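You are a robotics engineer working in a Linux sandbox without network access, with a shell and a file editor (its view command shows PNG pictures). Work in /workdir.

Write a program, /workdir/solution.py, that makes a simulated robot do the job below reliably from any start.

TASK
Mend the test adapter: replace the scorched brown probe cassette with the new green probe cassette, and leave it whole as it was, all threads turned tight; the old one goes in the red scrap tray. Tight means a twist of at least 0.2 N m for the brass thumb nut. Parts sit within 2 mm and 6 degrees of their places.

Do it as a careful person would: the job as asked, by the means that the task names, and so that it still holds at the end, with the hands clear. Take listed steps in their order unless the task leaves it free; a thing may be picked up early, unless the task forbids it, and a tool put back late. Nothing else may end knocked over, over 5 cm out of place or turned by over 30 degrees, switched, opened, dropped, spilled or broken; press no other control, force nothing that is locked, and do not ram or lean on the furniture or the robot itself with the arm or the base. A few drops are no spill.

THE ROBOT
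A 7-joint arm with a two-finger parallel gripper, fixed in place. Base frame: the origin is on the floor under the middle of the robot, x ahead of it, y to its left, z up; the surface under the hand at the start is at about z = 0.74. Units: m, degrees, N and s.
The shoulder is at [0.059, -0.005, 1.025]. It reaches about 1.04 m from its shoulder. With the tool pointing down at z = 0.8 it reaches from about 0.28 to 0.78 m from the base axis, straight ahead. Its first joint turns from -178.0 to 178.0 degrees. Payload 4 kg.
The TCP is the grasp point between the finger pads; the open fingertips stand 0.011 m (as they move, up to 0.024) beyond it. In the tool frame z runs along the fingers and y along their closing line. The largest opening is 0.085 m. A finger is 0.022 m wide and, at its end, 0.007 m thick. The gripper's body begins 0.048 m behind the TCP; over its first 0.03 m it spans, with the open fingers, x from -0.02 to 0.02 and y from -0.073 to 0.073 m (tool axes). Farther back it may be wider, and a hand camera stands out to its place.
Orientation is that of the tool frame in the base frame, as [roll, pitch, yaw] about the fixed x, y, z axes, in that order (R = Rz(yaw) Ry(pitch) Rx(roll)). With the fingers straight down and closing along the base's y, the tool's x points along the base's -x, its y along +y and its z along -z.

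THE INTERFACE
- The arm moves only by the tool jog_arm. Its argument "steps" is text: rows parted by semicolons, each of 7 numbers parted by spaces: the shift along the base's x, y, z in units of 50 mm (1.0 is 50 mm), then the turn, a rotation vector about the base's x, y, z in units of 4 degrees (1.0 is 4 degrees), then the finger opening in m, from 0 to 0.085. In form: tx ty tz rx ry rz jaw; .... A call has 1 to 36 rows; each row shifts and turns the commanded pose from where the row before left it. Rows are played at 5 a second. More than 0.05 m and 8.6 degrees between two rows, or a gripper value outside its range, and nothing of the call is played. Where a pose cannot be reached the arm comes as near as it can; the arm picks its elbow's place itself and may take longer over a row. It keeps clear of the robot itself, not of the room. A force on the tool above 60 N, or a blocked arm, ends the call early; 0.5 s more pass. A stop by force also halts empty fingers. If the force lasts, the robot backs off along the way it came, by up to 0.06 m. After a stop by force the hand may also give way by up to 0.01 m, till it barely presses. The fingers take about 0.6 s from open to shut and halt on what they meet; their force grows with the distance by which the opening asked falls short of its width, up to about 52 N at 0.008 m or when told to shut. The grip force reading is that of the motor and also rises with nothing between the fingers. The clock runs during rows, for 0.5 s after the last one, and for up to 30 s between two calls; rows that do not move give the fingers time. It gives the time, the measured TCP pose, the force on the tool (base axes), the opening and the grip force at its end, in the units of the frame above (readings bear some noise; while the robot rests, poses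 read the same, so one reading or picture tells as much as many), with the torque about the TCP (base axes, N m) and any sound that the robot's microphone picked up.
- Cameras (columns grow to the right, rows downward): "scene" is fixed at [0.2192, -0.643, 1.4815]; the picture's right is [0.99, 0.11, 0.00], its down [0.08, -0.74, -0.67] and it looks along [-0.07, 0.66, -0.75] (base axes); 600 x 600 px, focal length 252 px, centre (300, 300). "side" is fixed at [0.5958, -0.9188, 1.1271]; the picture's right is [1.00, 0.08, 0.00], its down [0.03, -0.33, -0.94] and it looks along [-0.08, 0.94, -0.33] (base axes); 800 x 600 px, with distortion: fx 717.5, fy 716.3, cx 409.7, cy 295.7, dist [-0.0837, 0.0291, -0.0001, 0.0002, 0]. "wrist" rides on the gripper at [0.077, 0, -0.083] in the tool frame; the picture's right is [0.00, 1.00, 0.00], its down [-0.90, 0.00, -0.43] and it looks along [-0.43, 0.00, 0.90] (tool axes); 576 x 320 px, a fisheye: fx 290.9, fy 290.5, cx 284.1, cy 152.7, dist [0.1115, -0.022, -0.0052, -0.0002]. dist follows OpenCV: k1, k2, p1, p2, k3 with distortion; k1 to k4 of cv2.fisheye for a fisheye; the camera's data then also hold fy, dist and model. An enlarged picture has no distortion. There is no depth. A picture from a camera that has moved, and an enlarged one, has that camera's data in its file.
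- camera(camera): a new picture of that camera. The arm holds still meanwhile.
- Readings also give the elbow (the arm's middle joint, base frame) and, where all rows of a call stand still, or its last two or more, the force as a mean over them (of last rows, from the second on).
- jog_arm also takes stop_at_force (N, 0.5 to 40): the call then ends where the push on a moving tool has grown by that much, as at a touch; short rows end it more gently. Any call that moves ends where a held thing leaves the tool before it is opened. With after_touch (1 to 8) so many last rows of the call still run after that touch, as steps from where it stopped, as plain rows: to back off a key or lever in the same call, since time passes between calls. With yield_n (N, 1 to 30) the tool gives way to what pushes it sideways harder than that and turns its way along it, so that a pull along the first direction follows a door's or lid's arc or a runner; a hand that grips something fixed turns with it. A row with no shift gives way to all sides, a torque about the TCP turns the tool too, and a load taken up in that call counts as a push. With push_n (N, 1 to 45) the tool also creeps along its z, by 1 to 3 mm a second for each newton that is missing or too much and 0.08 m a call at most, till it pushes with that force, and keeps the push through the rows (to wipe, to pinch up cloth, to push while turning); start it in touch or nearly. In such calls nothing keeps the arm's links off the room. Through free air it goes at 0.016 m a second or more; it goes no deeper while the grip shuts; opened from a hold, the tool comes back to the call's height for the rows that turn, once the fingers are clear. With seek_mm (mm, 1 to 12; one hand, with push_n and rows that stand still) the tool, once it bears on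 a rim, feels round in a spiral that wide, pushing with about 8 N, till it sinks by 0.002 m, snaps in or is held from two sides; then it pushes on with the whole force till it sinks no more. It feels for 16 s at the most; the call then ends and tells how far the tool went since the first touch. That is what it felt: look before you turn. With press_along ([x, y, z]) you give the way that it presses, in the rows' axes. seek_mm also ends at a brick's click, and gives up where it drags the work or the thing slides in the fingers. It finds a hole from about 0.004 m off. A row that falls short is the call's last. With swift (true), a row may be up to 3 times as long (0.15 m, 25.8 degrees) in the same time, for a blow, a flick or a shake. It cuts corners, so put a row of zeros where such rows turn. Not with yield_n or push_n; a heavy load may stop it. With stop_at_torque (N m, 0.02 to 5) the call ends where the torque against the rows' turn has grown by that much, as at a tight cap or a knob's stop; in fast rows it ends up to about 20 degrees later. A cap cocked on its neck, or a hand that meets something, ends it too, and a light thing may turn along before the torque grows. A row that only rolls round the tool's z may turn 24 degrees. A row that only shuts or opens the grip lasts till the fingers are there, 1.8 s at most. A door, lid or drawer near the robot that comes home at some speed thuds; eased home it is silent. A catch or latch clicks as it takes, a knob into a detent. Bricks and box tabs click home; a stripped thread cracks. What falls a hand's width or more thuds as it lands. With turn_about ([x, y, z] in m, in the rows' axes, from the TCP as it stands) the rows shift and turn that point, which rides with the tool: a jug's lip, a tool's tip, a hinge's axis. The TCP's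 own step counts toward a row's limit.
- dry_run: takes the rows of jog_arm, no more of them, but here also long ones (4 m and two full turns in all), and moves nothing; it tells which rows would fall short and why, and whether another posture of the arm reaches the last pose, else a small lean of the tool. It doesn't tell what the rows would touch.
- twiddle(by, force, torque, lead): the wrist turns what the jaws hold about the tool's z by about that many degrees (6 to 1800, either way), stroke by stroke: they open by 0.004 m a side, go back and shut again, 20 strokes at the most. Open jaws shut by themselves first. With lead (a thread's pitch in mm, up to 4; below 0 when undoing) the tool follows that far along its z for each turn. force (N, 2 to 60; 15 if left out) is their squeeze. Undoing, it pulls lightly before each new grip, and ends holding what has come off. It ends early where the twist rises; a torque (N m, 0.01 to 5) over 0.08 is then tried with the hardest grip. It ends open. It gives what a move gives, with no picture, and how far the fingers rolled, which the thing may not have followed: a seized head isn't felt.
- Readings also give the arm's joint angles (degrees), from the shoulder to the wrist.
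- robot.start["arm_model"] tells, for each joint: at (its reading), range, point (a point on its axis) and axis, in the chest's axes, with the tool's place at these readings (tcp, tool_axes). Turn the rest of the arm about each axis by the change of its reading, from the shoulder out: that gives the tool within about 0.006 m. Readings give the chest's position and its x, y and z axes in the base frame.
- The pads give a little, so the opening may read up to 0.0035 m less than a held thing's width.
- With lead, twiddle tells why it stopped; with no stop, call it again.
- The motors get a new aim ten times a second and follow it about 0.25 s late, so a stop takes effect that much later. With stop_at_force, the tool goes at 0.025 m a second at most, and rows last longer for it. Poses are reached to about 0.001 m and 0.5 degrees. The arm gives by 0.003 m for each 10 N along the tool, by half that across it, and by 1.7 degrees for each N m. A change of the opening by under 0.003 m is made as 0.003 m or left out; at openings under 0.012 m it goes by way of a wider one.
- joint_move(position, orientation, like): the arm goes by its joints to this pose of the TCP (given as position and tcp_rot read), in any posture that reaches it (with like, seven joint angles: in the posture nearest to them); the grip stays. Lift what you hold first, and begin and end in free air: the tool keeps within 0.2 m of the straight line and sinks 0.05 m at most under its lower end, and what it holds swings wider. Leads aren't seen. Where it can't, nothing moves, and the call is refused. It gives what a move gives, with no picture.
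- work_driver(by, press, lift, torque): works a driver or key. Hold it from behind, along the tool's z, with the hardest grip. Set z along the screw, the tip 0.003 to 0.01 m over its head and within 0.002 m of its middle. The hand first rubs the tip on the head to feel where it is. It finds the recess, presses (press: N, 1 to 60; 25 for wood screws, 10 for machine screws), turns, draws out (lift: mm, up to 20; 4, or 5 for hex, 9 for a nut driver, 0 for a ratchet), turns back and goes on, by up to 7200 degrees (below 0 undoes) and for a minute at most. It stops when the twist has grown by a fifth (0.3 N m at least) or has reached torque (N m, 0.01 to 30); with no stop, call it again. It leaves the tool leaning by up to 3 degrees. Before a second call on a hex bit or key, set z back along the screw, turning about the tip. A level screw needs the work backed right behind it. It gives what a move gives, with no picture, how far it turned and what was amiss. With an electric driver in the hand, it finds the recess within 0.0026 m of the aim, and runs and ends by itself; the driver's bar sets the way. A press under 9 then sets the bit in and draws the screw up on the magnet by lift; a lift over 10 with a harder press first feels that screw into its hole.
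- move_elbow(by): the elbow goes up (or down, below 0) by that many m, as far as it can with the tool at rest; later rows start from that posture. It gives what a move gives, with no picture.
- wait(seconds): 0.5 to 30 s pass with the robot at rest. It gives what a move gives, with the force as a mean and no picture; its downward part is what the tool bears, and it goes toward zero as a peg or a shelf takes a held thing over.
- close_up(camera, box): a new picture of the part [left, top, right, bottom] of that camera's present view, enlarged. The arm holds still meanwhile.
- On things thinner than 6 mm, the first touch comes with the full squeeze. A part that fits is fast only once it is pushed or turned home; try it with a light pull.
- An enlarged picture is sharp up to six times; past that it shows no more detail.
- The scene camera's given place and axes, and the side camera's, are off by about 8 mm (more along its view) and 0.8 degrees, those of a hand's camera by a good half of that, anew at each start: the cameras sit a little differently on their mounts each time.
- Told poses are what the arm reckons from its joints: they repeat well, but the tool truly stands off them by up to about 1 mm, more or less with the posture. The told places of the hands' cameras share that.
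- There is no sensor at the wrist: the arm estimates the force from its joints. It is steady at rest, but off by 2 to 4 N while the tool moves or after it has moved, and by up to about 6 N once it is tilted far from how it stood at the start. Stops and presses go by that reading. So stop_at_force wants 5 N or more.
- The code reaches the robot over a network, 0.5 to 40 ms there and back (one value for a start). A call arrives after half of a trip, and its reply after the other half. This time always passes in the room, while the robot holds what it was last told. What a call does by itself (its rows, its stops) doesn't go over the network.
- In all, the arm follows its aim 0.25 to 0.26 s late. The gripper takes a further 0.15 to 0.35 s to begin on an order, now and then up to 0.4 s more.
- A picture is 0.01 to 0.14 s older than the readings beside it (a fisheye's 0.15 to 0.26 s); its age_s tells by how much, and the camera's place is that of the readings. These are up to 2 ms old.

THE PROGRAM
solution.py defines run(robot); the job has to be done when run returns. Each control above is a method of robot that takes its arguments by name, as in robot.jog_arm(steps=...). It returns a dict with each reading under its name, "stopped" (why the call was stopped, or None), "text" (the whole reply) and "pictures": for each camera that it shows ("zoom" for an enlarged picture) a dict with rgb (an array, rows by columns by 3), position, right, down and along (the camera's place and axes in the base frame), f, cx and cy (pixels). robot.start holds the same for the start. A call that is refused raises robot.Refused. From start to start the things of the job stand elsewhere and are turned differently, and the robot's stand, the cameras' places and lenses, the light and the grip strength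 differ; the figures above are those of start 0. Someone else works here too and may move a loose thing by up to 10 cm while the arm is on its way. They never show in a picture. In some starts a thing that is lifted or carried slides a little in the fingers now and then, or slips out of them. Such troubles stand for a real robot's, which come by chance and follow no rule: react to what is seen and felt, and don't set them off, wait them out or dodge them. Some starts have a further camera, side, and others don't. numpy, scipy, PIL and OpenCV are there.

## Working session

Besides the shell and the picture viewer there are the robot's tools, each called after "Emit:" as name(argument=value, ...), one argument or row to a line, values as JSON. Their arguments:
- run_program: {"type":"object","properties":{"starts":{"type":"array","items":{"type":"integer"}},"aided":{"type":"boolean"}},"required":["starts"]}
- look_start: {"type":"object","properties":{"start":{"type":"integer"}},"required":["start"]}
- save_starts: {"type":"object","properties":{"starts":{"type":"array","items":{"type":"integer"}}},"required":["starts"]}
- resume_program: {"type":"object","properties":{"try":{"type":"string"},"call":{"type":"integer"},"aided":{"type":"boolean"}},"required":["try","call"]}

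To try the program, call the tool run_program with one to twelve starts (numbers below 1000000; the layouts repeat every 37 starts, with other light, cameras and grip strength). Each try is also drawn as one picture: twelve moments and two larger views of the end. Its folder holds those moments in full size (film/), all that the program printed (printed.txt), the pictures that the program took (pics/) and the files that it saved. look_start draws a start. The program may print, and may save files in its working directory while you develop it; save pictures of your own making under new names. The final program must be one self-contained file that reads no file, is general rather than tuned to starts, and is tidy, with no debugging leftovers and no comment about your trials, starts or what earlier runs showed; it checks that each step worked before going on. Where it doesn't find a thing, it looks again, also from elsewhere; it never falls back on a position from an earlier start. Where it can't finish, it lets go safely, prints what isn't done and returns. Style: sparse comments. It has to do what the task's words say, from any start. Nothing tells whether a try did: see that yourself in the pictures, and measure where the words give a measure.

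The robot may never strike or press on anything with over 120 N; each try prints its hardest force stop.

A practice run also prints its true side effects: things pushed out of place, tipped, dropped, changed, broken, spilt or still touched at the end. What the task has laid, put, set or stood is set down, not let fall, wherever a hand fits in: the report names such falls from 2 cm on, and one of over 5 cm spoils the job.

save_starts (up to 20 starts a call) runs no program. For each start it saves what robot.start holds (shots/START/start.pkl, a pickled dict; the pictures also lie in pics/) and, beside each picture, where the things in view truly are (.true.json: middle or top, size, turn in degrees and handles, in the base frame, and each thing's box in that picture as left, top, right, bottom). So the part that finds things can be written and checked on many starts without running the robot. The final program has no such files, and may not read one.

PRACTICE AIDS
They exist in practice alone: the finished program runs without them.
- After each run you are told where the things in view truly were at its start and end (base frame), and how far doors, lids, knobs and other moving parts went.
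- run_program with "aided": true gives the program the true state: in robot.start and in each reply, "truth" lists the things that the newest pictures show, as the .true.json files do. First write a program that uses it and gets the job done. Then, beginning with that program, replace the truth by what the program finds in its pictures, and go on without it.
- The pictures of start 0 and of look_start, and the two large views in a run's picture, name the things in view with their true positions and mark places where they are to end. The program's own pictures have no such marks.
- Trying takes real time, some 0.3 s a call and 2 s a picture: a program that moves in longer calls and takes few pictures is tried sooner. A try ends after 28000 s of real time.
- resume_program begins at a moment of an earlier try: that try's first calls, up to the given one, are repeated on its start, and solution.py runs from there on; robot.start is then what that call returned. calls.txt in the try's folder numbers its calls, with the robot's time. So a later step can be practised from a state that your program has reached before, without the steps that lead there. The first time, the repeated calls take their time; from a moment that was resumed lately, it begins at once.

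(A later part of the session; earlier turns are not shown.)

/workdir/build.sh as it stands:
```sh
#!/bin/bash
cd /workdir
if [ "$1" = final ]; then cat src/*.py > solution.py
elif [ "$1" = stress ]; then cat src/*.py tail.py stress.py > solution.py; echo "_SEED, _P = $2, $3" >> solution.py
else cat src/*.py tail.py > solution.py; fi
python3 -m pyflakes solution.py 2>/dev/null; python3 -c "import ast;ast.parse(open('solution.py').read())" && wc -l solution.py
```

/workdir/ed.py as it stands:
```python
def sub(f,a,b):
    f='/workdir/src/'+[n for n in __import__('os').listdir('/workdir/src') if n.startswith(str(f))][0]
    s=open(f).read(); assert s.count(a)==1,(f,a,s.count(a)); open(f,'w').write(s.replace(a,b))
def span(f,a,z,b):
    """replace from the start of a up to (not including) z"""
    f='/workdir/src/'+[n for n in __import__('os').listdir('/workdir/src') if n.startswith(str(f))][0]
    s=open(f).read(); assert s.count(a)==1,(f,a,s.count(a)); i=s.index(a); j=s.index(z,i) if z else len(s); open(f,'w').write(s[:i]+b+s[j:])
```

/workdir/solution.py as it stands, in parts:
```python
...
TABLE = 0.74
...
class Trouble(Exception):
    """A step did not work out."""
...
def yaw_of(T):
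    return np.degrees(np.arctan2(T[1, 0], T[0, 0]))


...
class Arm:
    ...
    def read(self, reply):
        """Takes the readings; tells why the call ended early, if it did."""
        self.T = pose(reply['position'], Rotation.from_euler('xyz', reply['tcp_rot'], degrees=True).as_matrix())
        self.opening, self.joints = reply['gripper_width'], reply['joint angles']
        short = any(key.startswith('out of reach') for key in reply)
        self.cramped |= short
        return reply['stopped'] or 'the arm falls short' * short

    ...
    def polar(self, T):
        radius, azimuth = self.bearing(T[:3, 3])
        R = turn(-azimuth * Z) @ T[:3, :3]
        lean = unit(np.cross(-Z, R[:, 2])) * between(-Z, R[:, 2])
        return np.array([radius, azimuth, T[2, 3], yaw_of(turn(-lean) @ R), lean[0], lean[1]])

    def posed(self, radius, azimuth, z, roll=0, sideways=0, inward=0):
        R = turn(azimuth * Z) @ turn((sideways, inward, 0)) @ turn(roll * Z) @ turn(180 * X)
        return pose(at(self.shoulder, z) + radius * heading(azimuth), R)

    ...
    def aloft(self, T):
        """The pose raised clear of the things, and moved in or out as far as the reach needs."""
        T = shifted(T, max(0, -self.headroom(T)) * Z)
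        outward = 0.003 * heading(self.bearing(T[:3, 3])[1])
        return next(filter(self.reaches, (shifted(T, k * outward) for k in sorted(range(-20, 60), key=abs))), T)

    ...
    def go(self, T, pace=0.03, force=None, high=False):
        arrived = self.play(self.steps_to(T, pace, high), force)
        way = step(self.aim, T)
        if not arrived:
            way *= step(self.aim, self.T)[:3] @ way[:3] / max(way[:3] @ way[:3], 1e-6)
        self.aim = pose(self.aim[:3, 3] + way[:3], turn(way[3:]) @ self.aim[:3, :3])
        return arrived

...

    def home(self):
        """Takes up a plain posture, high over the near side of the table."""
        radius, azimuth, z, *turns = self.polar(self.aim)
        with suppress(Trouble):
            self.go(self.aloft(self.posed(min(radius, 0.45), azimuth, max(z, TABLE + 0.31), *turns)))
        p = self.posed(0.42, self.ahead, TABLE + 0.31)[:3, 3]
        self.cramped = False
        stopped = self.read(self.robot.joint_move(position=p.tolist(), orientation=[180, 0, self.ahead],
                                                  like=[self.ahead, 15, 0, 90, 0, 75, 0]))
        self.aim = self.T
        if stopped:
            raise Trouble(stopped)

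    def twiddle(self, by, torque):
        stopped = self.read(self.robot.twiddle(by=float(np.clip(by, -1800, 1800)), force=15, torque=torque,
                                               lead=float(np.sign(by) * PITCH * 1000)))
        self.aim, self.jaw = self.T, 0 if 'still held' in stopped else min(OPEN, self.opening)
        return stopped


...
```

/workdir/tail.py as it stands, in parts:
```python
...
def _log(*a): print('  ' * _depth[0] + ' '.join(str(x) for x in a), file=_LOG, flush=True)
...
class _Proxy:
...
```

Emit:
run_program(
  starts=[37000,37001,37002,37003,37004,37005,37006,37007,37008,37009,37010,37011],
)

```text
start 37000: the program ran to its end; ended at 1425 s after 375 calls; force stops 0; side effects: none; picture: runs/030_start37000/film.png
truly, at the start (base frame, m): grey test adapter middle [0.509, -0.082, 0.778], turned -70.0 degrees; green probe cassette middle [0.44, 0.126, 0.755], turned 58.0 degrees; blue clamping frame middle [0.51, -0.082, 0.799], turned -70.0 degrees; brass thumb nut middle [0.487, -0.02, 0.812], turned -70.0 degrees; brass thumb nut middle [0.533, -0.144, 0.812], turned -70.0 degrees; scorched brown probe cassette middle [0.51, -0.082, 0.789], turned -70.0 degrees; red scrap tray top [0.575, -0.34, 0.744], turned -90.0 degrees; red scrap tray middle [0.575, -0.34, 0.755], turned -90.0 degrees
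truly, at the end (base frame, m): grey test adapter middle [0.509, -0.082, 0.778], turned -70.0 degrees; green probe cassette middle [0.51, -0.082, 0.789], turned -70.0 degrees; blue clamping frame middle [0.511, -0.082, 0.799], turned -70.0 degrees; brass thumb nut middle [0.487, -0.02, 0.812], turned 133.0 degrees; brass thumb nut middle [0.533, -0.144, 0.812], turned -89.0 degrees; scorched brown probe cassette middle [0.576, -0.342, 0.759], turned -90.0 degrees; red scrap tray top [0.575, -0.34, 0.744], turned -90.0 degrees; leaflet middle [0.838, -0.166, 0.873], turned -71.0 degrees; red scrap tray middle [0.575, -0.34, 0.755], turned -90.0 degrees
Trouble: it found no way there; nothing moved.
Done.

start 37001: the program ran to its end; ended at 1335 s after 342 calls; force stops 0; side effects: none; picture: runs/030_start37001/film.png
truly, at the start (base frame, m): grey test adapter middle [0.625, -0.017, 0.778], turned -135.0 degrees; green probe cassette middle [0.519, 0.207, 0.755], turned -62.0 degrees; blue clamping frame middle [0.626, -0.017, 0.799], turned -135.0 degrees; brass thumb nut middle [0.673, 0.029, 0.812], turned -135.0 degrees; brass thumb nut middle [0.579, -0.064, 0.812], turned -135.0 degrees; scorched brown probe cassette middle [0.626, -0.017, 0.789], turned -135.0 degrees; red scrap tray top [0.575, -0.29, 0.744], turned -90.0 degrees; red scrap tray middle [0.575, -0.29, 0.755], turned -90.0 degrees
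truly, at the end (base frame, m): grey test adapter middle [0.625, -0.017, 0.778], turned -135.0 degrees; green probe cassette middle [0.626, -0.017, 0.789], turned 44.0 degrees; blue clamping frame middle [0.626, -0.017, 0.799], turned -135.0 degrees; brass thumb nut middle [0.673, 0.029, 0.812], turned 94.0 degrees; brass thumb nut middle [0.579, -0.064, 0.812], turned 30.0 degrees; scorched brown probe cassette middle [0.575, -0.291, 0.759], turned 90.0 degrees; red scrap tray top [0.575, -0.29, 0.744], turned -90.0 degrees; red scrap tray middle [0.575, -0.29, 0.755], turned -90.0 degrees
Done.

start 37002: the program ran to its end; ended at 1446 s after 407 calls; force stops 0; side effects: none; picture: runs/030_start37002/film.png
truly, at the start (base frame, m): grey test adapter middle [0.518, 0.471, 0.778], turned -84.0 degrees; green probe cassette middle [0.42, 0.64, 0.755], turned 172.0 degrees; blue clamping frame middle [0.519, 0.471, 0.799], turned -84.0 degrees; brass thumb nut middle [0.512, 0.536, 0.812], turned -84.0 degrees; brass thumb nut middle [0.525, 0.405, 0.812], turned -84.0 degrees; scorched brown probe cassette middle [0.519, 0.471, 0.789], turned -84.0 degrees; red scrap tray top [0.753, 0.343, 0.744], turned -45.0 degrees
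truly, at the end (base frame, m): grey test adapter middle [0.509, 0.462, 0.778], turned -85.0 degrees; green probe cassette middle [0.51, 0.462, 0.789], turned -85.0 degrees; blue clamping frame middle [0.509, 0.462, 0.799], turned -85.0 degrees; brass thumb nut middle [0.503, 0.528, 0.812], turned -143.0 degrees; brass thumb nut middle [0.515, 0.396, 0.812], turned -152.0 degrees; scorched brown probe cassette middle [0.741, 0.355, 0.759], turned 136.0 degrees; red scrap tray top [0.753, 0.343, 0.744], turned -45.0 degrees
Done.

start 37003: the program ran to its end; ended at 1357 s after 361 calls; force stops 0; side effects: none; picture: runs/030_start37003/film.png
truly, at the start (base frame, m): grey test adapter middle [0.611, 0.009, 0.778], turned -135.0 degrees; green probe cassette middle [0.673, 0.264, 0.755], turned -2.0 degrees; blue clamping frame middle [0.612, 0.009, 0.799], turned -135.0 degrees; brass thumb nut middle [0.658, 0.055, 0.812], turned -135.0 degrees; brass thumb nut middle [0.565, -0.038, 0.812], turned -135.0 degrees; scorched brown probe cassette middle [0.612, 0.009, 0.789], turned -135.0 degrees; red scrap tray top [0.575, -0.24, 0.744], turned -90.0 degrees
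truly, at the end (base frame, m): grey test adapter middle [0.611, 0.009, 0.778], turned -135.0 degrees; green probe cassette middle [0.612, 0.008, 0.789], turned 45.0 degrees; blue clamping frame middle [0.613, 0.009, 0.799], turned -135.0 degrees; brass thumb nut middle [0.659, 0.055, 0.812], turned 31.0 degrees; brass thumb nut middle [0.565, -0.038, 0.812], turned 44.0 degrees; scorched brown probe cassette middle [0.575, -0.24, 0.759], turned 90.0 degrees; red scrap tray top [0.575, -0.24, 0.744], turned -90.0 degrees; red scrap tray middle [0.575, -0.24, 0.755], turned -90.0 degrees; leaflet middle [0.873, 0.006, 0.873], turned -84.0 degrees
Trouble: the thumb nut is not between the fingers.
Done.

start 37004: the program ran to its end; ended at 1281 s after 330 calls; force stops 0; side effects: none; picture: runs/030_start37004/film.png
truly, at the start (base frame, m): grey test adapter middle [0.681, -0.07, 0.778], turned -67.0 degrees; green probe cassette middle [0.7, 0.116, 0.755], turned 30.0 degrees; blue clamping frame middle [0.682, -0.07, 0.799], turned -67.0 degrees; brass thumb nut middle [0.656, -0.009, 0.812], turned -67.0 degrees; brass thumb nut middle [0.707, -0.131, 0.812], turned -67.0 degrees; scorched brown probe cassette middle [0.682, -0.07, 0.789], turned -67.0 degrees; red scrap tray top [0.575, -0.29, 0.744], turned -90.0 degrees; red scrap tray middle [0.575, -0.29, 0.755], turned -90.0 degrees
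truly, at the end (base frame, m): grey test adapter middle [0.681, -0.07, 0.778], turned -67.0 degrees; green probe cassette middle [0.681, -0.07, 0.789], turned -67.0 degrees; blue clamping frame middle [0.682, -0.07, 0.799], turned -67.0 degrees; brass thumb nut middle [0.656, -0.009, 0.812], turned 96.0 degrees; brass thumb nut middle [0.707, -0.131, 0.812], turned -123.0 degrees; scorched brown probe cassette middle [0.575, -0.291, 0.759], turned -90.0 degrees; red scrap tray top [0.575, -0.29, 0.744], turned -90.0 degrees; red scrap tray middle [0.575, -0.29, 0.755], turned -90.0 degrees
Done.

start 37005: the program ran to its end; ended at 1352 s after 374 calls; force stops 0; side effects: none; picture: runs/030_start37005/film.png
truly, at the start (base frame, m): grey test adapter middle [0.555, 0.443, 0.778], turned 4.0 degrees; green probe cassette middle [0.321, 0.484, 0.755], turned -59.0 degrees; blue clamping frame middle [0.555, 0.444, 0.799], turned 4.0 degrees; brass thumb nut middle [0.489, 0.439, 0.812], turned 4.0 degrees; brass thumb nut middle [0.621, 0.448, 0.812], turned 4.0 degrees; scorched brown probe cassette middle [0.555, 0.444, 0.789], turned 4.0 degrees; red scrap tray top [0.647, 0.237, 0.744], turned -45.0 degrees; red scrap tray middle [0.647, 0.237, 0.755], turned -45.0 degrees
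truly, at the end (base frame, m): grey test adapter middle [0.551, 0.439, 0.778], turned 5.0 degrees; green probe cassette middle [0.55, 0.439, 0.789], turned -175.0 degrees; blue clamping frame middle [0.551, 0.44, 0.799], turned 5.0 degrees; brass thumb nut middle [0.485, 0.434, 0.812], turned -32.0 degrees; brass thumb nut middle [0.616, 0.445, 0.812], turned -54.0 degrees; scorched brown probe cassette middle [0.648, 0.238, 0.759], turned -45.0 degrees; red scrap tray top [0.647, 0.237, 0.744], turned -45.0 degrees; red scrap tray middle [0.647, 0.237, 0.755], turned -45.0 degrees
Done.

start 37006: the program ran to its end; ended at 1491 s after 421 calls; force stops 0; side effects: none; picture: runs/030_start37006/film.png
truly, at the start (base frame, m): grey test adapter middle [0.581, 0.261, 0.778], turned -46.0 degrees; green probe cassette middle [0.471, 0.58, 0.755], turned -95.0 degrees; blue clamping frame middle [0.581, 0.261, 0.799], turned -46.0 degrees; brass thumb nut middle [0.535, 0.309, 0.812], turned -46.0 degrees; brass thumb nut middle [0.627, 0.214, 0.812], turned -46.0 degrees; scorched brown probe cassette middle [0.581, 0.261, 0.789], turned -46.0 degrees; red scrap tray top [0.617, 0.497, 0.744], turned -68.0 degrees
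truly, at the end (base frame, m): grey test adapter middle [0.581, 0.261, 0.778], turned -46.0 degrees; green probe cassette middle [0.581, 0.261, 0.789], turned -46.0 degrees; blue clamping frame middle [0.582, 0.262, 0.799], turned -46.0 degrees; brass thumb nut middle [0.535, 0.308, 0.812], turned -145.0 degrees; brass thumb nut middle [0.628, 0.214, 0.812], turned 118.0 degrees; scorched brown probe cassette middle [0.617, 0.499, 0.759], turned -68.0 degrees; red scrap tray top [0.617, 0.497, 0.744], turned -68.0 degrees; red scrap tray middle [0.617, 0.497, 0.755], turned -68.0 degrees
Trouble: stopped in row 7: the held thing left the tool; the commanded pose is now the measured one.
Done.

start 37007: the program ran to its end; ended at 1325 s after 338 calls; force stops 0; side effects: none; picture: runs/030_start37007/film.png
truly, at the start (base frame, m): grey test adapter middle [0.135, 0.687, 0.778], turned -8.0 degrees; green probe cassette middle [0.251, 0.456, 0.755], turned 123.0 degrees; blue clamping frame middle [0.135, 0.688, 0.799], turned -8.0 degrees; brass thumb nut middle [0.069, 0.698, 0.812], turned -8.0 degrees; brass thumb nut middle [0.2, 0.678, 0.812], turned -8.0 degrees; scorched brown probe cassette middle [0.135, 0.688, 0.789], turned -8.0 degrees; red scrap tray top [0.39, 0.575, 0.744], turned 0.0 degrees
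truly, at the end (base frame, m): grey test adapter middle [0.135, 0.687, 0.778], turned -8.0 degrees; green probe cassette middle [0.135, 0.688, 0.789], turned 172.0 degrees; blue clamping frame middle [0.135, 0.688, 0.799], turned -8.0 degrees; brass thumb nut middle [0.069, 0.697, 0.812], turned -85.0 degrees; brass thumb nut middle [0.2, 0.678, 0.812], turned -86.0 degrees; scorched brown probe cassette middle [0.391, 0.575, 0.759], turned 180.0 degrees; red scrap tray top [0.39, 0.575, 0.744], turned 0.0 degrees; red scrap tray middle [0.39, 0.575, 0.755], turned 0.0 degrees
Done.

start 37008: the program ran to its end; ended at 1353 s after 346 calls; force stops 0; side effects: none; picture: runs/030_start37008/film.png
truly, at the start (base frame, m): grey test adapter middle [0.538, 0.052, 0.778], turned -58.0 degrees; green probe cassette middle [0.722, 0.158, 0.755], turned 62.0 degrees; blue clamping frame middle [0.539, 0.053, 0.799], turned -58.0 degrees; brass thumb nut middle [0.504, 0.109, 0.812], turned -58.0 degrees; brass thumb nut middle [0.574, -0.003, 0.812], turned -58.0 degrees; scorched brown probe cassette middle [0.539, 0.053, 0.789], turned -58.0 degrees; red scrap tray top [0.575, -0.19, 0.744], turned -90.0 degrees; red scrap tray middle [0.575, -0.19, 0.755], turned -90.0 degrees
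truly, at the end (base frame, m): grey test adapter middle [0.538, 0.053, 0.778], turned -58.0 degrees; green probe cassette middle [0.539, 0.053, 0.789], turned -58.0 degrees; blue clamping frame middle [0.539, 0.053, 0.799], turned -58.0 degrees; brass thumb nut middle [0.503, 0.109, 0.812], turned -67.0 degrees; brass thumb nut middle [0.574, -0.003, 0.812], turned 126.0 degrees; scorched brown probe cassette middle [0.575, -0.191, 0.759], turned -90.0 degrees; red scrap tray top [0.575, -0.19, 0.744], turned -90.0 degrees; red scrap tray middle [0.575, -0.19, 0.755], turned -90.0 degrees
Done.

start 37009: the program ran to its end; ended at 1457 s after 411 calls; force stops 0; side effects: none; picture: runs/030_start37009/film.png
truly, at the start (base frame, m): grey test adapter middle [0.501, 0.562, 0.778], turned -30.0 degrees; green probe cassette middle [0.675, 0.309, 0.755], turned 131.0 degrees; blue clamping frame middle [0.501, 0.563, 0.799], turned -30.0 degrees; brass thumb nut middle [0.444, 0.596, 0.812], turned -30.0 degrees; brass thumb nut middle [0.558, 0.53, 0.812], turned -30.0 degrees; scorched brown probe cassette middle [0.501, 0.563, 0.789], turned -30.0 degrees; red scrap tray top [0.45, 0.32, 0.744], turned 49.0 degrees
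truly, at the end (base frame, m): grey test adapter middle [0.498, 0.559, 0.778], turned -31.0 degrees; green probe cassette middle [0.498, 0.559, 0.789], turned 149.0 degrees; blue clamping frame middle [0.499, 0.56, 0.799], turned -31.0 degrees; brass thumb nut middle [0.442, 0.593, 0.812], turned 92.0 degrees; brass thumb nut middle [0.555, 0.525, 0.812], turned -92.0 degrees; scorched brown probe cassette middle [0.451, 0.321, 0.759], turned 49.0 degrees; red scrap tray top [0.45, 0.32, 0.744], turned 50.0 degrees; red scrap tray middle [0.45, 0.32, 0.755], turned 50.0 degrees
Trouble: the clamping frame is not between the fingers.
Trouble: stopped in row 7: the held thing left the tool; the commanded pose is now the measured one.
Done.

start 37010: the program ran to its end; ended at 1396 s after 382 calls; force stops 0; side effects: none; picture: runs/030_start37010/film.png
truly, at the start (base frame, m): grey test adapter middle [0.445, 0.443, 0.778], turned 3.0 degrees; green probe cassette middle [0.191, 0.551, 0.755], turned -5.0 degrees; blue clamping frame middle [0.445, 0.444, 0.799], turned 3.0 degrees; brass thumb nut middle [0.379, 0.44, 0.812], turned 3.0 degrees; brass thumb nut middle [0.511, 0.448, 0.812], turned 3.0 degrees; scorched brown probe cassette middle [0.445, 0.444, 0.789], turned 3.0 degrees; red scrap tray top [0.612, 0.272, 0.744], turned -45.0 degrees
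truly, at the end (base frame, m): grey test adapter middle [0.445, 0.443, 0.778], turned 3.0 degrees; green probe cassette middle [0.445, 0.444, 0.789], turned -177.0 degrees; blue clamping frame middle [0.445, 0.445, 0.799], turned 3.0 degrees; brass thumb nut middle [0.379, 0.44, 0.812], turned -158.0 degrees; brass thumb nut middle [0.511, 0.448, 0.812], turned 89.0 degrees; scorched brown probe cassette middle [0.612, 0.273, 0.759], turned -45.0 degrees; red scrap tray top [0.612, 0.272, 0.744], turned -45.0 degrees; red scrap tray middle [0.612, 0.272, 0.755], turned -45.0 degrees
Trouble: the fingers do not get round the green cassette.
Done.

start 37011: the program ran to its end; ended at 1660 s after 486 calls; force stops 0; side effects: none; picture: runs/030_start37011/film.png
truly, at the start (base frame, m): grey test adapter middle [0.525, 0.502, 0.778], turned -57.0 degrees; green probe cassette middle [0.359, 0.245, 0.755], turned -131.0 degrees; blue clamping frame middle [0.526, 0.503, 0.799], turned -57.0 degrees; brass thumb nut middle [0.49, 0.558, 0.812], turned -57.0 degrees; brass thumb nut middle [0.562, 0.448, 0.812], turned -57.0 degrees; scorched brown probe cassette middle [0.526, 0.503, 0.789], turned -57.0 degrees; red scrap tray top [0.602, 0.268, 0.744], turned 56.0 degrees; red scrap tray middle [0.602, 0.268, 0.755], turned 56.0 degrees
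truly, at the end (base frame, m): grey test adapter middle [0.516, 0.493, 0.778], turned -57.0 degrees; green probe cassette middle [0.516, 0.493, 0.789], turned 123.0 degrees; blue clamping frame middle [0.516, 0.494, 0.799], turned -57.0 degrees; brass thumb nut middle [0.48, 0.548, 0.812], turned -169.0 degrees; brass thumb nut middle [0.552, 0.438, 0.812], turned 45.0 degrees; scorched brown probe cassette middle [0.603, 0.268, 0.759], turned -125.0 degrees; red scrap tray top [0.602, 0.268, 0.744], turned 56.0 degrees; red scrap tray middle [0.602, 0.268, 0.755], turned 56.0 degrees
Trouble: stopped in row 11: the held thing left the tool; the commanded pose is now the measured one.
Trouble: stopped in row 10: the held thing left the tool; the commanded pose is now the measured one.
Done.
```

View /workdir/runs/030_start37011/film.png

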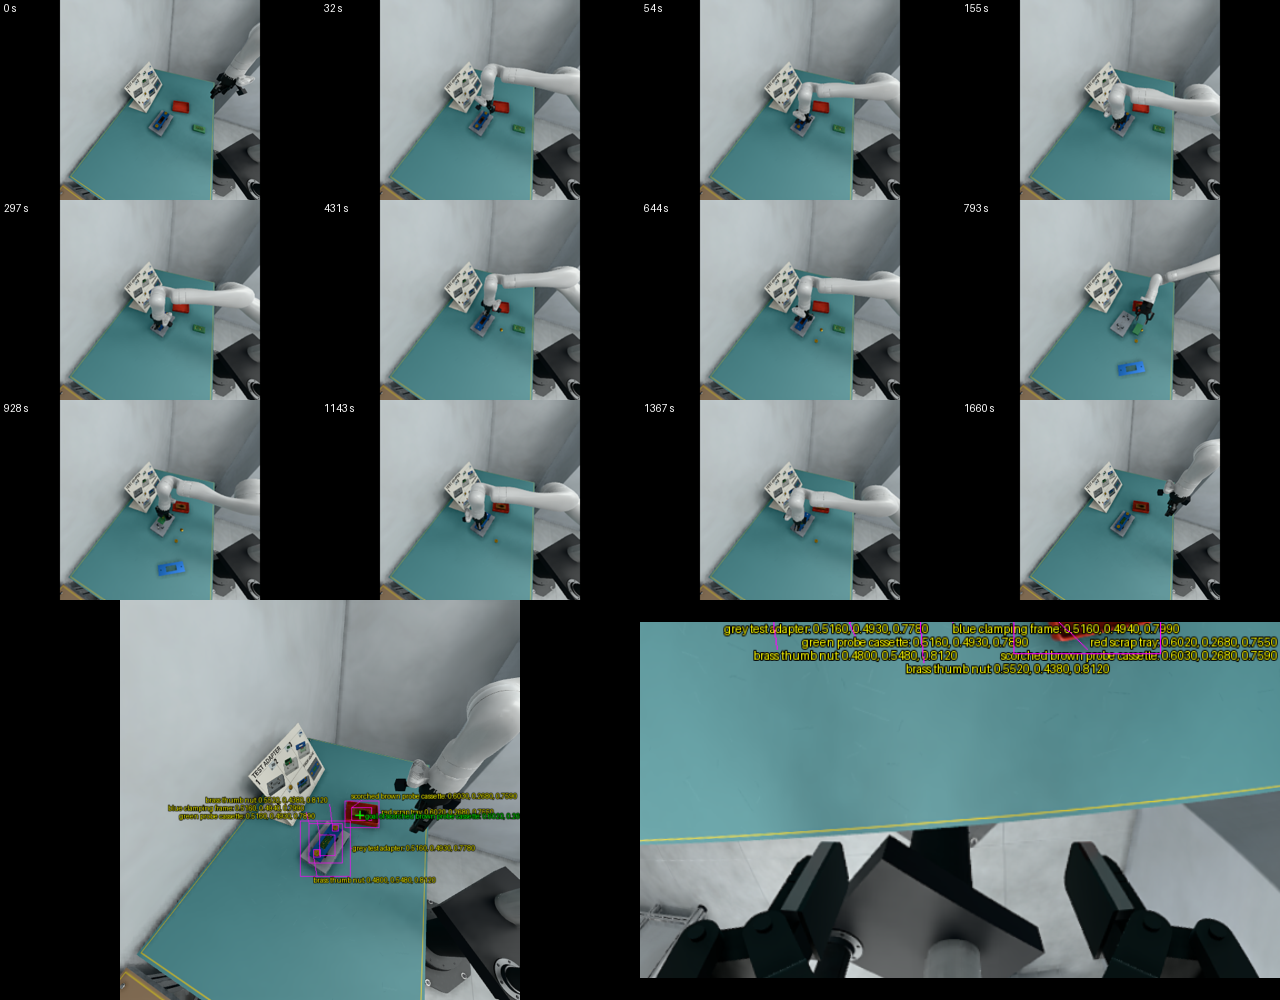

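```bash
cd /workdir && grep -n -B4 -A6 joint_move runs/030_start37000/calls.txt | head -50; grep -c "found no way" runs/0*/log.txt | grep -v ":0"; grep -h -B6 -A12 "found no way" runs/0{21,23,29}*/log.txt | grep -v TRUTH | cut -c1-200 | head -40
```

```text
1-1 1.4 s jog_arm
2:2 8.8 s joint_move
3-3 10.7 s jog_arm
4-4 11.8 s jog_arm
5-5 11.8 s camera
6-6 14.5 s jog_arm
7-7 15.6 s jog_arm
8-8 15.6 s camera
--
30-30 129.9 s twiddle
31-31 131.4 s jog_arm
32-32 133.6 s jog_arm
33-33 136.0 s jog_arm
34:34 145.4 s joint_move
35-35 147.8 s jog_arm
36-36 147.8 s close_up
37-37 149.3 s jog_arm
38-38 150.4 s jog_arm
39-39 152.3 s jog_arm
40-40 153.5 s jog_arm
41-41 229.2 s twiddle
42-42 230.7 s jog_arm
43-43 232.9 s jog_arm
44-44 235.3 s jog_arm
45:45 244.7 s joint_move
46-46 247.0 s jog_arm
47-47 247.0 s close_up
48-48 248.5 s jog_arm
49-49 250.4 s jog_arm
50-50 277.1 s twiddle
51-51 278.2 s jog_arm
--
76-76 397.3 s twiddle
77-77 398.9 s jog_arm
78-78 401.0 s jog_arm
79-79 403.5 s jog_arm
80:80 412.7 s joint_move
81-81 415.4 s jog_arm
82-82 415.5 s close_up
83-83 417.0 s jog_arm
84-84 418.1 s jog_arm
85-85 420.1 s jog_arm
86-86 421.2 s jog_arm
--
89-89 499.0 s twiddle
90-90 500.5 s jog_arm
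91-91 502.6 s jog_arm
92-92 505.1 s jog_arm
93:93 514.4 s joint_move
94-94 517.1 s jog_arm
```

```bash
cd /workdir && grep -n -B9 -A12 " wait" runs/030_start37000/calls.txt | cut -d' ' -f2- | tr '\n' ';'; echo; ls runs/030_start37000; for d in runs/030*; do echo -n "$(grep -c joint_move $d/calls.txt) "; done; echo; grep -B7 -A2 "joint_move" runs/029_start20017/log.txt | grep -v TRUTH | cut -c1-170 | sed -n 5,40p
```

```text
834.2 s jog_arm;834.2 s close_up;835.9 s jog_arm;837.8 s jog_arm;839.0 s jog_arm;902.9 s twiddle;904.4 s jog_arm;906.6 s jog_arm;909.0 s jog_arm;910.1 s wait;911.6 s jog_arm;913.3 s jog_arm;922.5 s joint_move;924.9 s jog_arm;926.0 s jog_arm;926.1 s close_up;927.6 s jog_arm;929.5 s jog_arm;993.1 s twiddle;994.6 s jog_arm;996.8 s jog_arm;999.2 s jog_arm;
calls.txt
film
film.png
pics
printed.txt
solution.py
9 4 1 5 1 1 1 1 9 1 3 4 
--
      . twiddle -1800 15 1 -1 t 129.8 [0.4878, -0.0193, 0.8346] [-179.7, -0.4, -145.8] F [-1.0, 0.9, -0.1] w 0.0358 J3 -61.2 J7 170.4  {'fingers rolled': -930.0, 'strokes
      . jog_arm 3 t 131.3 [0.4878, -0.0193, 0.8346] [-179.7, -0.4, -145.8] F [-1.1, 1.0, -0.1] w 0.0474 J3 -61.2 J7 170.3  
      . jog_arm 8 12 t 133.5 [0.4881, -0.0195, 0.8595] [-179.7, -0.4, -145.8] F [-0.7, -0.7, 0.8] w 0.0474 J3 -66.7 J7 170.3  
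      > approach nut1
        < choose . . = [<0.4870 -0.0206 0.8346 y-10.2 t-0.0> 0.047 [<0.0000 0.0000 0.0110 y-120.0 t-0.0> 0.025 0.008 0.009]] (0.1s)
        . jog_arm 9 t 135.9 [0.4878, -0.0195, 1.0504] [-179.7, -0.4, -145.8] F [-0.5, 0.8, -0.7] w 0.0474 J3 -91.2 J7 174.4  
        . joint_move [0.4795 0.01967 1.05] [180 0 2.684] [2.684 15 0 90 0 75] t 145.4 [0.4799, 0.0198, 1.0499] [180.0, 0.1, 2.6] F [-1.1, 0.6, -0.5] w 0.0474 J3 -1.7 J7 -
        . jog_arm 9 t 147.7 [0.4865, -0.0204, 0.8596] [-179.9, 0.1, -10.2] F [-1.2, 1.0, 0.9] w 0.0474 J3 1.8 J7 -6.0  
        . close_up v8
--
      . twiddle -1586 15 1 -1 t 228.0 [0.4878, -0.0197, 0.8367] [179.8, 0.8, -150.9] F [-1.3, 1.4, -0.3] w 0.0378 J3 -59.3 J7 167.7  {'fingers rolled': -940.0, 'strokes':
      . jog_arm 3 t 229.5 [0.4878, -0.0197, 0.8367] [179.8, 0.8, -150.9] F [-1.3, 1.5, -0.3] w 0.0477 J3 -59.3 J7 167.7  
      . jog_arm 8 12 t 231.7 [0.4878, -0.019, 0.8621] [179.8, 0.8, -150.9] F [-0.6, 0.6, -0.6] w 0.0477 J3 -64.9 J7 167.5  
      > approach nut1
        < choose . . = [<0.4870 -0.0203 0.8367 y-10.2 t-0.0> 0.047 [<0.0000 0.0000 0.0110 y-120.0 t-0.0> 0.025 0.008 0.009]] (0.1s)
        . jog_arm 9 t 234.1 [0.488, -0.0194, 1.0505] [179.8, 0.8, -150.9] F [-0.5, 0.6, 0.5] w 0.0477 J3 -90.2 J7 170.8  
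        . joint_move [0.4795 0.01967 1.05] [180 0 2.684] [2.684 15 0 90 0 75] t 243.4 [0.4796, 0.0195, 1.0503] [180.0, 0.0, 2.6] F [-0.4, 1.3, 0.1] w 0.0477 J3 -2.1 J7 -0
        . jog_arm 9 t 245.7 [0.4868, -0.0199, 0.8619] [-179.8, -0.1, -10.3] F [-1.1, -0.3, 1.0] w 0.0477 J3 3.1 J7 -5.2  
        . close_up v9
--
      . twiddle -1800 15 1 -1 t 411.5 [0.5325, -0.1434, 0.8341] [179.9, 0.7, -170.9] F [-1.5, -0.5, 0.7] w 0.0378 J3 -53.2 J7 169.3  {'fingers rolled': -920.0, 'strokes':
      . jog_arm 3 t 413.0 [0.5325, -0.1434, 0.8341] [179.9, 0.7, -170.9] F [-1.5, -0.6, 0.8] w 0.0477 J3 -53.2 J7 169.3  
      . jog_arm 8 12 t 415.1 [0.5325, -0.1434, 0.8597] [179.9, 0.7, -170.9] F [-0.6, 0.2, 0.0] w 0.0477 J3 -54.9 J7 170.8  
      > approach nut2
        < choose . . = [<0.5328 -0.1441 0.8341 y-10.2 t-0.0> 0.047 [<0.0000 0.0000 0.0110 y-120.0 t-0.0> 0.025 0.008 0.009]] (0.2s)
        . jog_arm 9 t 417.6 [0.4913, -0.1307, 1.0504] [179.9, 0.7, -170.9] F [-0.7, 1.1, -0.2] w 0.0477 J3 -81.0 J7 170.7  
        . joint_move [0.4795 0.01967 1.05] [180 0 2.684] [2.684 15 0 90 0 75] t 426.9 [0.4795, 0.0197, 1.05] [179.9, 0.0, 2.8] F [-0.4, -0.7, -0.1] w 0.0477 J3 -0.4 J7 0.
        . jog_arm 11 t 429.6 [0.5322, -0.1439, 0.859] [-179.7, 0.0, -10.3] F [-2.2, 1.8, 0.7] w 0.0477 J3 4.7 J7 10.2  
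        . close_up v14
--
      . twiddle -1528 15 1 -1 t 510.8 [0.533, -0.1436, 0.8368] [-179.9, 0.0, -170.4] F [-1.7, 0.4, 1.4] w 0.0368 J3 -53.4 J7 169.8  {'fingers rolled': -920.0, 'strokes': 
      . jog_arm 3 t 512.4 [0.533, -0.1436, 0.8368] [-179.9, 0.0, -170.4] F [-1.7, 0.4, 1.4] w 0.0467 J3 -53.4 J7 169.8  
      . jog_arm 8 12 t 514.5 [0.5328, -0.1429, 0.8616] [-179.9, 0.0, -170.4] F [-0.7, 0.7, -0.2] w 0.0467 J3 -54.9 J7 171.3  
      > approach nut2
        < choose . . = [<0.5326 -0.1441 0.8368 y-10.2 t-0.0> 0.047 [<0.0000 0.0000 0.0110 y-120.0 t-0.0> 0.025 0.008 0.009]] (0.1s)
```

```bash
cd /workdir && python3 - <<'EOF'
from ed import *
span(4,'''    def home(self):''','''    def twiddle(''','''    def swing(self, T):
        """Goes to an upright pose by the joints, so that the elbow ends up on top."""
        stopped = self.read(self.robot.joint_move(position=T[:3, 3].tolist(), orientation=[180, 0, yaw_of(T)],
                                                  like=[self.ahead, 15, 0, 90, 0, 75, 0]))
        self.aim = self.T
        if stopped:
            raise Trouble(stopped)

    def home(self):
        """Takes up a plain posture, high over the near side of the table."""
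        radius, azimuth, z, *turns = self.polar(self.aim)
        plain = self.posed(0.42, self.ahead, TABLE + 0.31)
        with suppress(Trouble):
            self.go(self.aloft(self.posed(min(radius, 0.45), azimuth, max(z, TABLE + 0.31), *turns)))
        try:
            self.swing(plain)
        except self.robot.Refused:
            self.go(plain, high=True)
            self.swing(plain)
        self.cramped = False

''')
EOF
cat > stress4.py <<'EOF'

_ga = _Proxy.__getattr__
_n = [0]
def _ga2(s, name):
    f = _ga(s, name)
    if name != 'joint_move': return f
    def g(**k):
        _n[0] += 1
        if _n[0] % 2:
            _log('REFUSE'); raise s.Refused('test refusal')
        return f(**k)
    return g
_Proxy.__getattr__ = _ga2
EOF
cat src/*.py tail.py stress4.py > solution.py; python3 -m pyflakes solution.py; for d in runs/029*; do echo -n "$d $(grep -c joint_move $d/calls.txt); "; done
```

```text
runs/029_start20007 9; runs/029_start20017 9; runs/029_start20022 1; runs/029_start20023 1; runs/029_start20024 1; runs/029_start20036 1; runs/029_start20038 5; runs/029_start2354 2; runs/029_start3517 1; runs/029_start4810 9; runs/029_start7 1; runs/029_start9 1; 
python3.13: No module named pyflakes
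```

Emit:
run_program(
  starts=[20007,20017,20038],
  aided=true,
)

```text
start 20007: the program ran to its end; ended at 1321 s after 363 calls; force stops 0; side effects: none; picture: runs/031_start20007/film.png
truly, at the start (base frame, m): grey test adapter middle [0.423, 0.219, 0.778], turned -26.0 degrees; green probe cassette middle [0.272, 0.398, 0.755], turned -70.0 degrees; blue clamping frame middle [0.423, 0.219, 0.799], turned -26.0 degrees; brass thumb nut middle [0.364, 0.248, 0.812], turned -26.0 degrees; brass thumb nut middle [0.483, 0.191, 0.812], turned -26.0 degrees; scorched brown probe cassette middle [0.423, 0.219, 0.789], turned -26.0 degrees; red scrap tray top [0.647, 0.237, 0.744], turned -45.0 degrees; red scrap tray middle [0.647, 0.237, 0.755], turned -45.0 degrees
truly, at the end (base frame, m): grey test adapter middle [0.423, 0.219, 0.778], turned -26.0 degrees; green probe cassette middle [0.423, 0.22, 0.789], turned 154.0 degrees; blue clamping frame middle [0.424, 0.22, 0.799], turned -26.0 degrees; brass thumb nut middle [0.364, 0.248, 0.812], turned -159.0 degrees; brass thumb nut middle [0.483, 0.191, 0.812], turned 179.0 degrees; scorched brown probe cassette middle [0.647, 0.237, 0.759], turned -45.0 degrees; red scrap tray top [0.647, 0.237, 0.744], turned -45.0 degrees; red scrap tray middle [0.647, 0.237, 0.755], turned -45.0 degrees
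Done.
real 535 s, 65 views

start 20017: the program ran to its end; ended at 1794 s after 566 calls; force stops 0; side effects: none; picture: runs/031_start20017/film.png
truly, at the start (base frame, m): grey test adapter middle [0.509, -0.082, 0.778], turned -70.0 degrees; green probe cassette middle [0.44, 0.126, 0.755], turned 58.0 degrees; blue clamping frame middle [0.51, -0.082, 0.799], turned -70.0 degrees; brass thumb nut middle [0.487, -0.02, 0.812], turned -70.0 degrees; brass thumb nut middle [0.533, -0.144, 0.812], turned -70.0 degrees; scorched brown probe cassette middle [0.51, -0.082, 0.789], turned -70.0 degrees; red scrap tray top [0.575, -0.34, 0.744], turned -90.0 degrees; red scrap tray middle [0.575, -0.34, 0.755], turned -90.0 degrees; leaflet middle [0.838, -0.167, 0.873], turned -71.0 degrees
truly, at the end (base frame, m): grey test adapter middle [0.509, -0.082, 0.778], turned -70.0 degrees; green probe cassette middle [0.51, -0.082, 0.789], turned -70.0 degrees; blue clamping frame middle [0.511, -0.082, 0.799], turned -70.0 degrees; brass thumb nut middle [0.488, -0.02, 0.812], turned -95.0 degrees; brass thumb nut middle [0.533, -0.144, 0.812], turned 117.0 degrees; scorched brown probe cassette middle [0.575, -0.34, 0.759], turned -91.0 degrees; red scrap tray top [0.575, -0.34, 0.744], turned -90.0 degrees; leaflet middle [0.838, -0.167, 0.873], turned -71.0 degrees
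Trouble: stopped in row 10: the held thing left the tool; the commanded pose is now the measured one.
Trouble: the thumb nut is not where it should be.
Trouble: there is no free place on the table.
Trouble: stopped in row 12: the held thing left the tool; the commanded pose is now the measured one.
Done.
real 726 s, 105 views

start 20038: the program ran to its end; ended at 1445 s after 365 calls; force stops 0; side effects: none; picture: runs/031_start20038/film.png
truly, at the start (base frame, m): grey test adapter middle [0.381, 0.422, 0.778], turned -5.0 degrees; green probe cassette middle [0.45, 0.653, 0.755], turned 171.0 degrees; blue clamping frame middle [0.381, 0.422, 0.799], turned -5.0 degrees; brass thumb nut middle [0.315, 0.428, 0.812], turned -5.0 degrees; brass thumb nut middle [0.446, 0.417, 0.812], turned -5.0 degrees; scorched brown probe cassette middle [0.381, 0.422, 0.789], turned -5.0 degrees; red scrap tray top [0.612, 0.272, 0.744], turned -45.0 degrees; red scrap tray middle [0.612, 0.272, 0.755], turned -45.0 degrees
truly, at the end (base frame, m): grey test adapter middle [0.381, 0.421, 0.778], turned -5.0 degrees; green probe cassette middle [0.38, 0.422, 0.789], turned -5.0 degrees; blue clamping frame middle [0.381, 0.422, 0.799], turned -5.0 degrees; brass thumb nut middle [0.315, 0.428, 0.812], turned 17.0 degrees; brass thumb nut middle [0.446, 0.416, 0.812], turned 173.0 degrees; scorched brown probe cassette middle [0.612, 0.273, 0.759], turned -45.0 degrees; red scrap tray top [0.612, 0.272, 0.744], turned -45.0 degrees; red scrap tray middle [0.612, 0.272, 0.755], turned -45.0 degrees
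Done.
real 570 s, 67 views
```

```bash
cd /workdir && ./build.sh final; n=$(grep -n "left the tool" runs/031_start20017/log.txt | head -1 | cut -d: -f1); sed -n "$((n-3)),\$p" runs/031_start20017/log.txt | grep -v "jog_arm\|close_up\|camera\|REFUSE\|joint_move" | cut -c1-190 | awk '/TRUTH/{l=$0;next} {if(l!=""){print l;l=""};print}' | head -110
```

```text
1707 solution.py
          TRUTH nut [([0.623, 0.111, 0.752], -17.0, 172), ([0.429, -0.281, 0.748], 119.0, 0)]
    ! lift Trouble('stopped in row 10: the held thing left the tool; the commanded pose is now the measured one')
  ! take Trouble('stopped in row 10: the held thing left the tool; the commanded pose is now the measured one')
! put_on Trouble('stopped in row 10: the held thing left the tool; the commanded pose is now the measured one')
> free_hand
  . wait 0.5 t 794.3 [0.5794, 0.1086, 0.863] [180.0, 0.0, 11.6] F [0.5, 1.3, -1.0] w 0.0 J3 -13.7 J7 -8.4  
      TRUTH nut [([0.623, 0.111, 0.748], -18.0, 180), ([0.429, -0.281, 0.748], 119.0, 0)]
> search nut1
  < choose . = [<0.5796 0.1086 0.9600 y-38.2 t0.0>] (0.0s)
  < choose . = [<0.5796 0.1086 0.9600 y61.8 t0.0>] (0.0s)
  < sightings nut1 [v45 v46] [0.5796, 0.1086, 0.76] 0.25 = [<0.6246 0.1116 0.7400 y0.0 t0.0> <0.4806 -0.1224 0.7400 y0.0 t0.0> <0.5136 -0.0984 0.7900 y0.0 t0.0> <0.5016 -0.0684 0.7900 y0.0 t
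  > recognise nut1 <0.6246 0.1116 0.7400 y0.0 t0.0>
    < choose . = [<0.6246 0.1116 0.8594 y-43.8 t0.0>] (0.1s)
    < choose . = [<0.6246 0.1116 0.8594 y66.3 t0.0>] (0.0s)
    < sightings nut1 [v47 v48] [0.6246, 0.1116, 0.748] 0.0725 = [<0.6216 0.1116 0.7400 y0.0 t0.0> <0.6306 0.1356 0.8000 y0.0 t0.0> <0.6396 0.0936 0.8000 y0.0 t0.0>] (0.1s)
    fit [v47 v48] brass n 33 score 0.72 <0.6237 0.1114 0.7567 y-0.0 t-1.0> d [0.4, 0.1, 21.3] (2.3s)
  < recognise = True (10.5s)
> put_on nut1
  > take nut1
    > approach nut1
      < choose . . = [<0.6111 0.1084 0.7659 y15.1 t-50.0> 0.047 [<0.0000 0.0000 0.0110 y165.0 t-0.0> 0.025 0.008 0.009]] (0.9s)
      fit [v49] brass n 5 score 0.82 <0.6238 0.1114 0.7560 y-179.9 t0.0> d [0.7, -0.2, 0.0] (0.2s)
    > shut_on nut1
      fit [v50] brass n 5 score 0.71 <0.6240 0.1111 0.7560 y-179.9 t0.0> d [0.1, -0.3, 0.0] (0.3s)
    > lift nut1 <0.6240 0.1111 0.7560 y-179.9 t0.0>
          TRUTH nut [([0.623, 0.111, 0.843], -18.0, 180), ([0.429, -0.281, 0.748], 119.0, 0)]
        fit [v51] brass n 105 score 0.87 <0.6224 0.1103 0.8577 y14.9 t-0.1> d [-1.3, -0.6, 6.1] (2.2s)
      < feel v51 = 0.006221 (2.2s)
    < lift = True (5.7s)
  > seat nut1
    ! choose NoWay('no way to reach it')
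  ! seat NoWay('no way to reach it')
  > park nut1
    < choose . . = [<0.5261 0.1614 0.7667 y107.7 t-39.8> <0.5276 0.1576 0.7525 y-72.3 t90.0>] (0.4s)
        TRUTH nut [([0.531, 0.143, 0.849], 18.0, 90), ([0.429, -0.281, 0.748], 119.0, 0)]
      fit [v52] brass n 105 score 0.92 <0.5264 0.1553 0.8503 y-145.7 t90.0> d [-0.9, -2.0, -0.0] (0.0s)
    < feel v52 = 0.00215 (0.0s)
        TRUTH nut [([0.532, 0.143, 0.767], 18.0, 90), ([0.429, -0.281, 0.748], 119.0, 0)]
    > lower <0.5261 0.1614 0.7667 y107.7 t-39.8>
          TRUTH nut [([0.531, 0.144, 0.753], 18.0, 90), ([0.429, -0.281, 0.748], 119.0, 0)]
    < lower = -0.001318 (1.3s)
    > release nut1 <0.5276 0.1576 0.7525 y-72.3 t90.0> table
          TRUTH nut [([0.521, 0.141, 0.753], 16.0, 90), ([0.429, -0.281, 0.748], 119.0, 0)]
      fit [v53] brass n 5 score 0.48 <0.5162 0.1538 0.7524 y101.9 t-89.9> d [-11.4, -3.8, -0.1] (0.3s)
    ! release Trouble('the thumb nut is not where it should be')
  ! park Trouble('the thumb nut is not where it should be')
! put_on Trouble('the thumb nut is not where it should be')
> free_hand
  . wait 0.5 t 870.4 [0.521, 0.1765, 0.8608] [-179.9, 39.7, 107.9] F [-1.7, 0.0, -1.5] w 0.0848 J3 25.3 J7 59.3  
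> search nut1
  < choose . = [<0.5276 0.1576 0.9600 y-31.4 t0.0>] (0.0s)
  < choose . = [<0.5276 0.1576 0.9600 y68.6 t0.0>] (0.0s)
  < sightings nut1 [v54 v55] [0.5276, 0.1576, 0.76] 0.25 = [<0.5216 0.1396 0.7500 y0.0 t0.0> <0.5006 -0.0824 0.7800 y0.0 t0.0> <0.3026 0.3286 0.8100 y0.0 t0.0>] (0.6s)
  > recognise nut1 <0.5216 0.1396 0.7500 y0.0 t0.0>
    < choose . = [<0.5216 0.1396 0.8594 y-38.2 t0.0>] (0.1s)
    < choose . = [<0.5216 0.1396 0.8594 y71.6 t0.0>] (0.0s)
    < sightings nut1 [v56 v57] [0.5216, 0.1396, 0.758] 0.0725 = [<0.5216 0.1396 0.7500 y0.0 t0.0>] (0.1s)
    fit [v56 v57] brass n 33 score 0.84 <0.5189 0.1483 0.7526 y15.8 t-89.4> d [-3.0, 10.5, 11.5] (2.5s)
  < recognise = True (12.6s)
> put_on nut1
  > take nut1
    > approach nut1
      < choose . . = [<0.5262 0.1224 0.7668 y105.7 t-45.0> 0.047 [<0.0000 0.0000 0.0110 y180.0 t-0.0> 0.025 0.008 0.009]] (0.5s)
      fit [v58] brass n 5 score 0.77 <0.5186 0.1486 0.7527 y106.8 t-89.5> d [-0.3, 0.3, 0.0] (0.3s)
    > shut_on nut1
      fit [v59] brass n 5 score 0.86 <0.5186 0.1482 0.7528 y-87.4 t89.9> d [0.0, -0.4, 0.1] (0.2s)
          TRUTH nut [([0.52, 0.141, 0.752], 16.0, 90), ([0.429, -0.281, 0.748], 119.0, 0)]
    > lift nut1 <0.5186 0.1482 0.7528 y-87.4 t89.9>
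          TRUTH nut [([0.521, 0.141, 0.847], 16.0, 90), ([0.429, -0.281, 0.748], 119.0, 0)]
        fit [v60] brass n 105 score 0.91 <0.5183 0.1483 0.8473 y-7.8 t89.9> d [-0.7, 0.2, -0.5] (0.0s)
      < feel v60 = 0.0008448 (0.0s)
    < lift = True (3.1s)
  > seat nut1
    ! choose NoWay('no way to reach it')
  ! seat NoWay('no way to reach it')
  > park nut1
    < choose . . = [<0.4943 0.2188 0.7667 y-2.3 t-44.9> <0.4800 0.2200 0.7400 y177.6 t0.0>] (0.5s)
        TRUTH nut [([0.459, 0.208, 0.843], -99.0, 0), ([0.429, -0.281, 0.748], 119.0, 0)]
      fit [v61] brass n 105 score 0.89 <0.4505 0.2097 0.8325 y177.7 t7.0> d [-8.4, 0.2, -2.9] (0.8s)
    < feel v61 = 0.008871 (0.8s)
    < choose . . = [<0.4816 0.1865 0.7716 y-62.9 t-52.0> <0.4700 0.2100 0.7400 y117.1 t0.0>] (0.5s)
        TRUTH nut [([0.474, 0.2, 0.847], -159.0, 7), ([0.429, -0.281, 0.748], 119.0, 0)]
      fit [v62] brass n 105 score 0.90 <0.4698 0.2106 0.8374 y117.1 t0.1> d [-0.6, 1.0, -0.3] (0.0s)
    < feel v62 = 0.001154 (0.0s)
        TRUTH nut [([0.474, 0.201, 0.766], -159.0, 7), ([0.429, -0.281, 0.748], 119.0, 0)]
    > lower <0.4816 0.1865 0.7716 y-62.9 t-52.0>
          TRUTH nut [([0.475, 0.201, 0.749], -159.0, 7), ([0.429, -0.281, 0.748], 119.0, 0)]
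    < lower = inf (1.2s)
    < choose . . = [<0.6190 0.2073 0.7718 y92.8 t-52.1> <0.6200 0.1800 0.7400 y-87.2 t0.0>] (0.6s)
        TRUTH nut [([0.619, 0.191, 0.848], -4.0, 7), ([0.429, -0.281, 0.748], 119.0, 0)]
      fit [v63] brass n 105 score 0.88 <0.6199 0.1791 0.8378 y-87.1 t0.1> d [0.2, -1.2, 0.1] (0.0s)
    < feel v63 = 0.001243 (0.0s)
        TRUTH nut [([0.619, 0.191, 0.766], -4.0, 7), ([0.429, -0.281, 0.748], 119.0, 0)]
    > lower <0.6190 0.2073 0.7718 y92.8 t-52.1>
          TRUTH nut [([0.619, 0.191, 0.749], -4.0, 7), ([0.429, -0.281, 0.748], 119.0, 0)]
    < lower = inf (0.8s)
    < choose . . = [<0.5611 0.2906 0.7720 y-42.1 t-52.2> <0.5400 0.3100 0.7400 y137.9 t0.0>] (0.7s)
        TRUTH nut [([0.549, 0.302, 0.848], -139.0, 7), ([0.429, -0.281, 0.748], 119.0, 0)]
      fit [v64] brass n 105 score 0.88 <0.5399 0.3104 0.8381 y137.8 t0.1> d [-0.2, 0.2, -0.0] (0.0s)
    < feel v64 = 0.0002905 (0.0s)
        TRUTH nut [([0.549, 0.301, 0.767], -139.0, 7), ([0.429, -0.281, 0.748], 119.0, 0)]
    > lower <0.5611 0.2906 0.7720 y-42.1 t-52.2>
          TRUTH nut [([0.549, 0.301, 0.749], -139.0, 7), ([0.429, -0.281, 0.748], 119.0, 0)]
    < lower = inf (1.2s)
    < choose . . = [<0.4469 0.2794 0.7722 y-21.2 t-52.3> <0.4200 0.2900 0.7400 y158.9 t0.0>] (0.9s)
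        TRUTH nut [([0.431, 0.285, 0.848], -118.0, 7), ([0.429, -0.281, 0.748], 119.0, 0)]
      fit [v65] brass n 105 score 0.89 <0.4196 0.2905 0.8378 y158.8 t0.2> d [-0.3, 0.3, -0.1] (0.0s)
    < feel v65 = 0.000403 (0.0s)
        TRUTH nut [([0.431, 0.285, 0.766], -118.0, 7), ([0.429, -0.281, 0.748], 119.0, 0)]
    > lower <0.4469 0.2794 0.7722 y-21.2 t-52.3>
```

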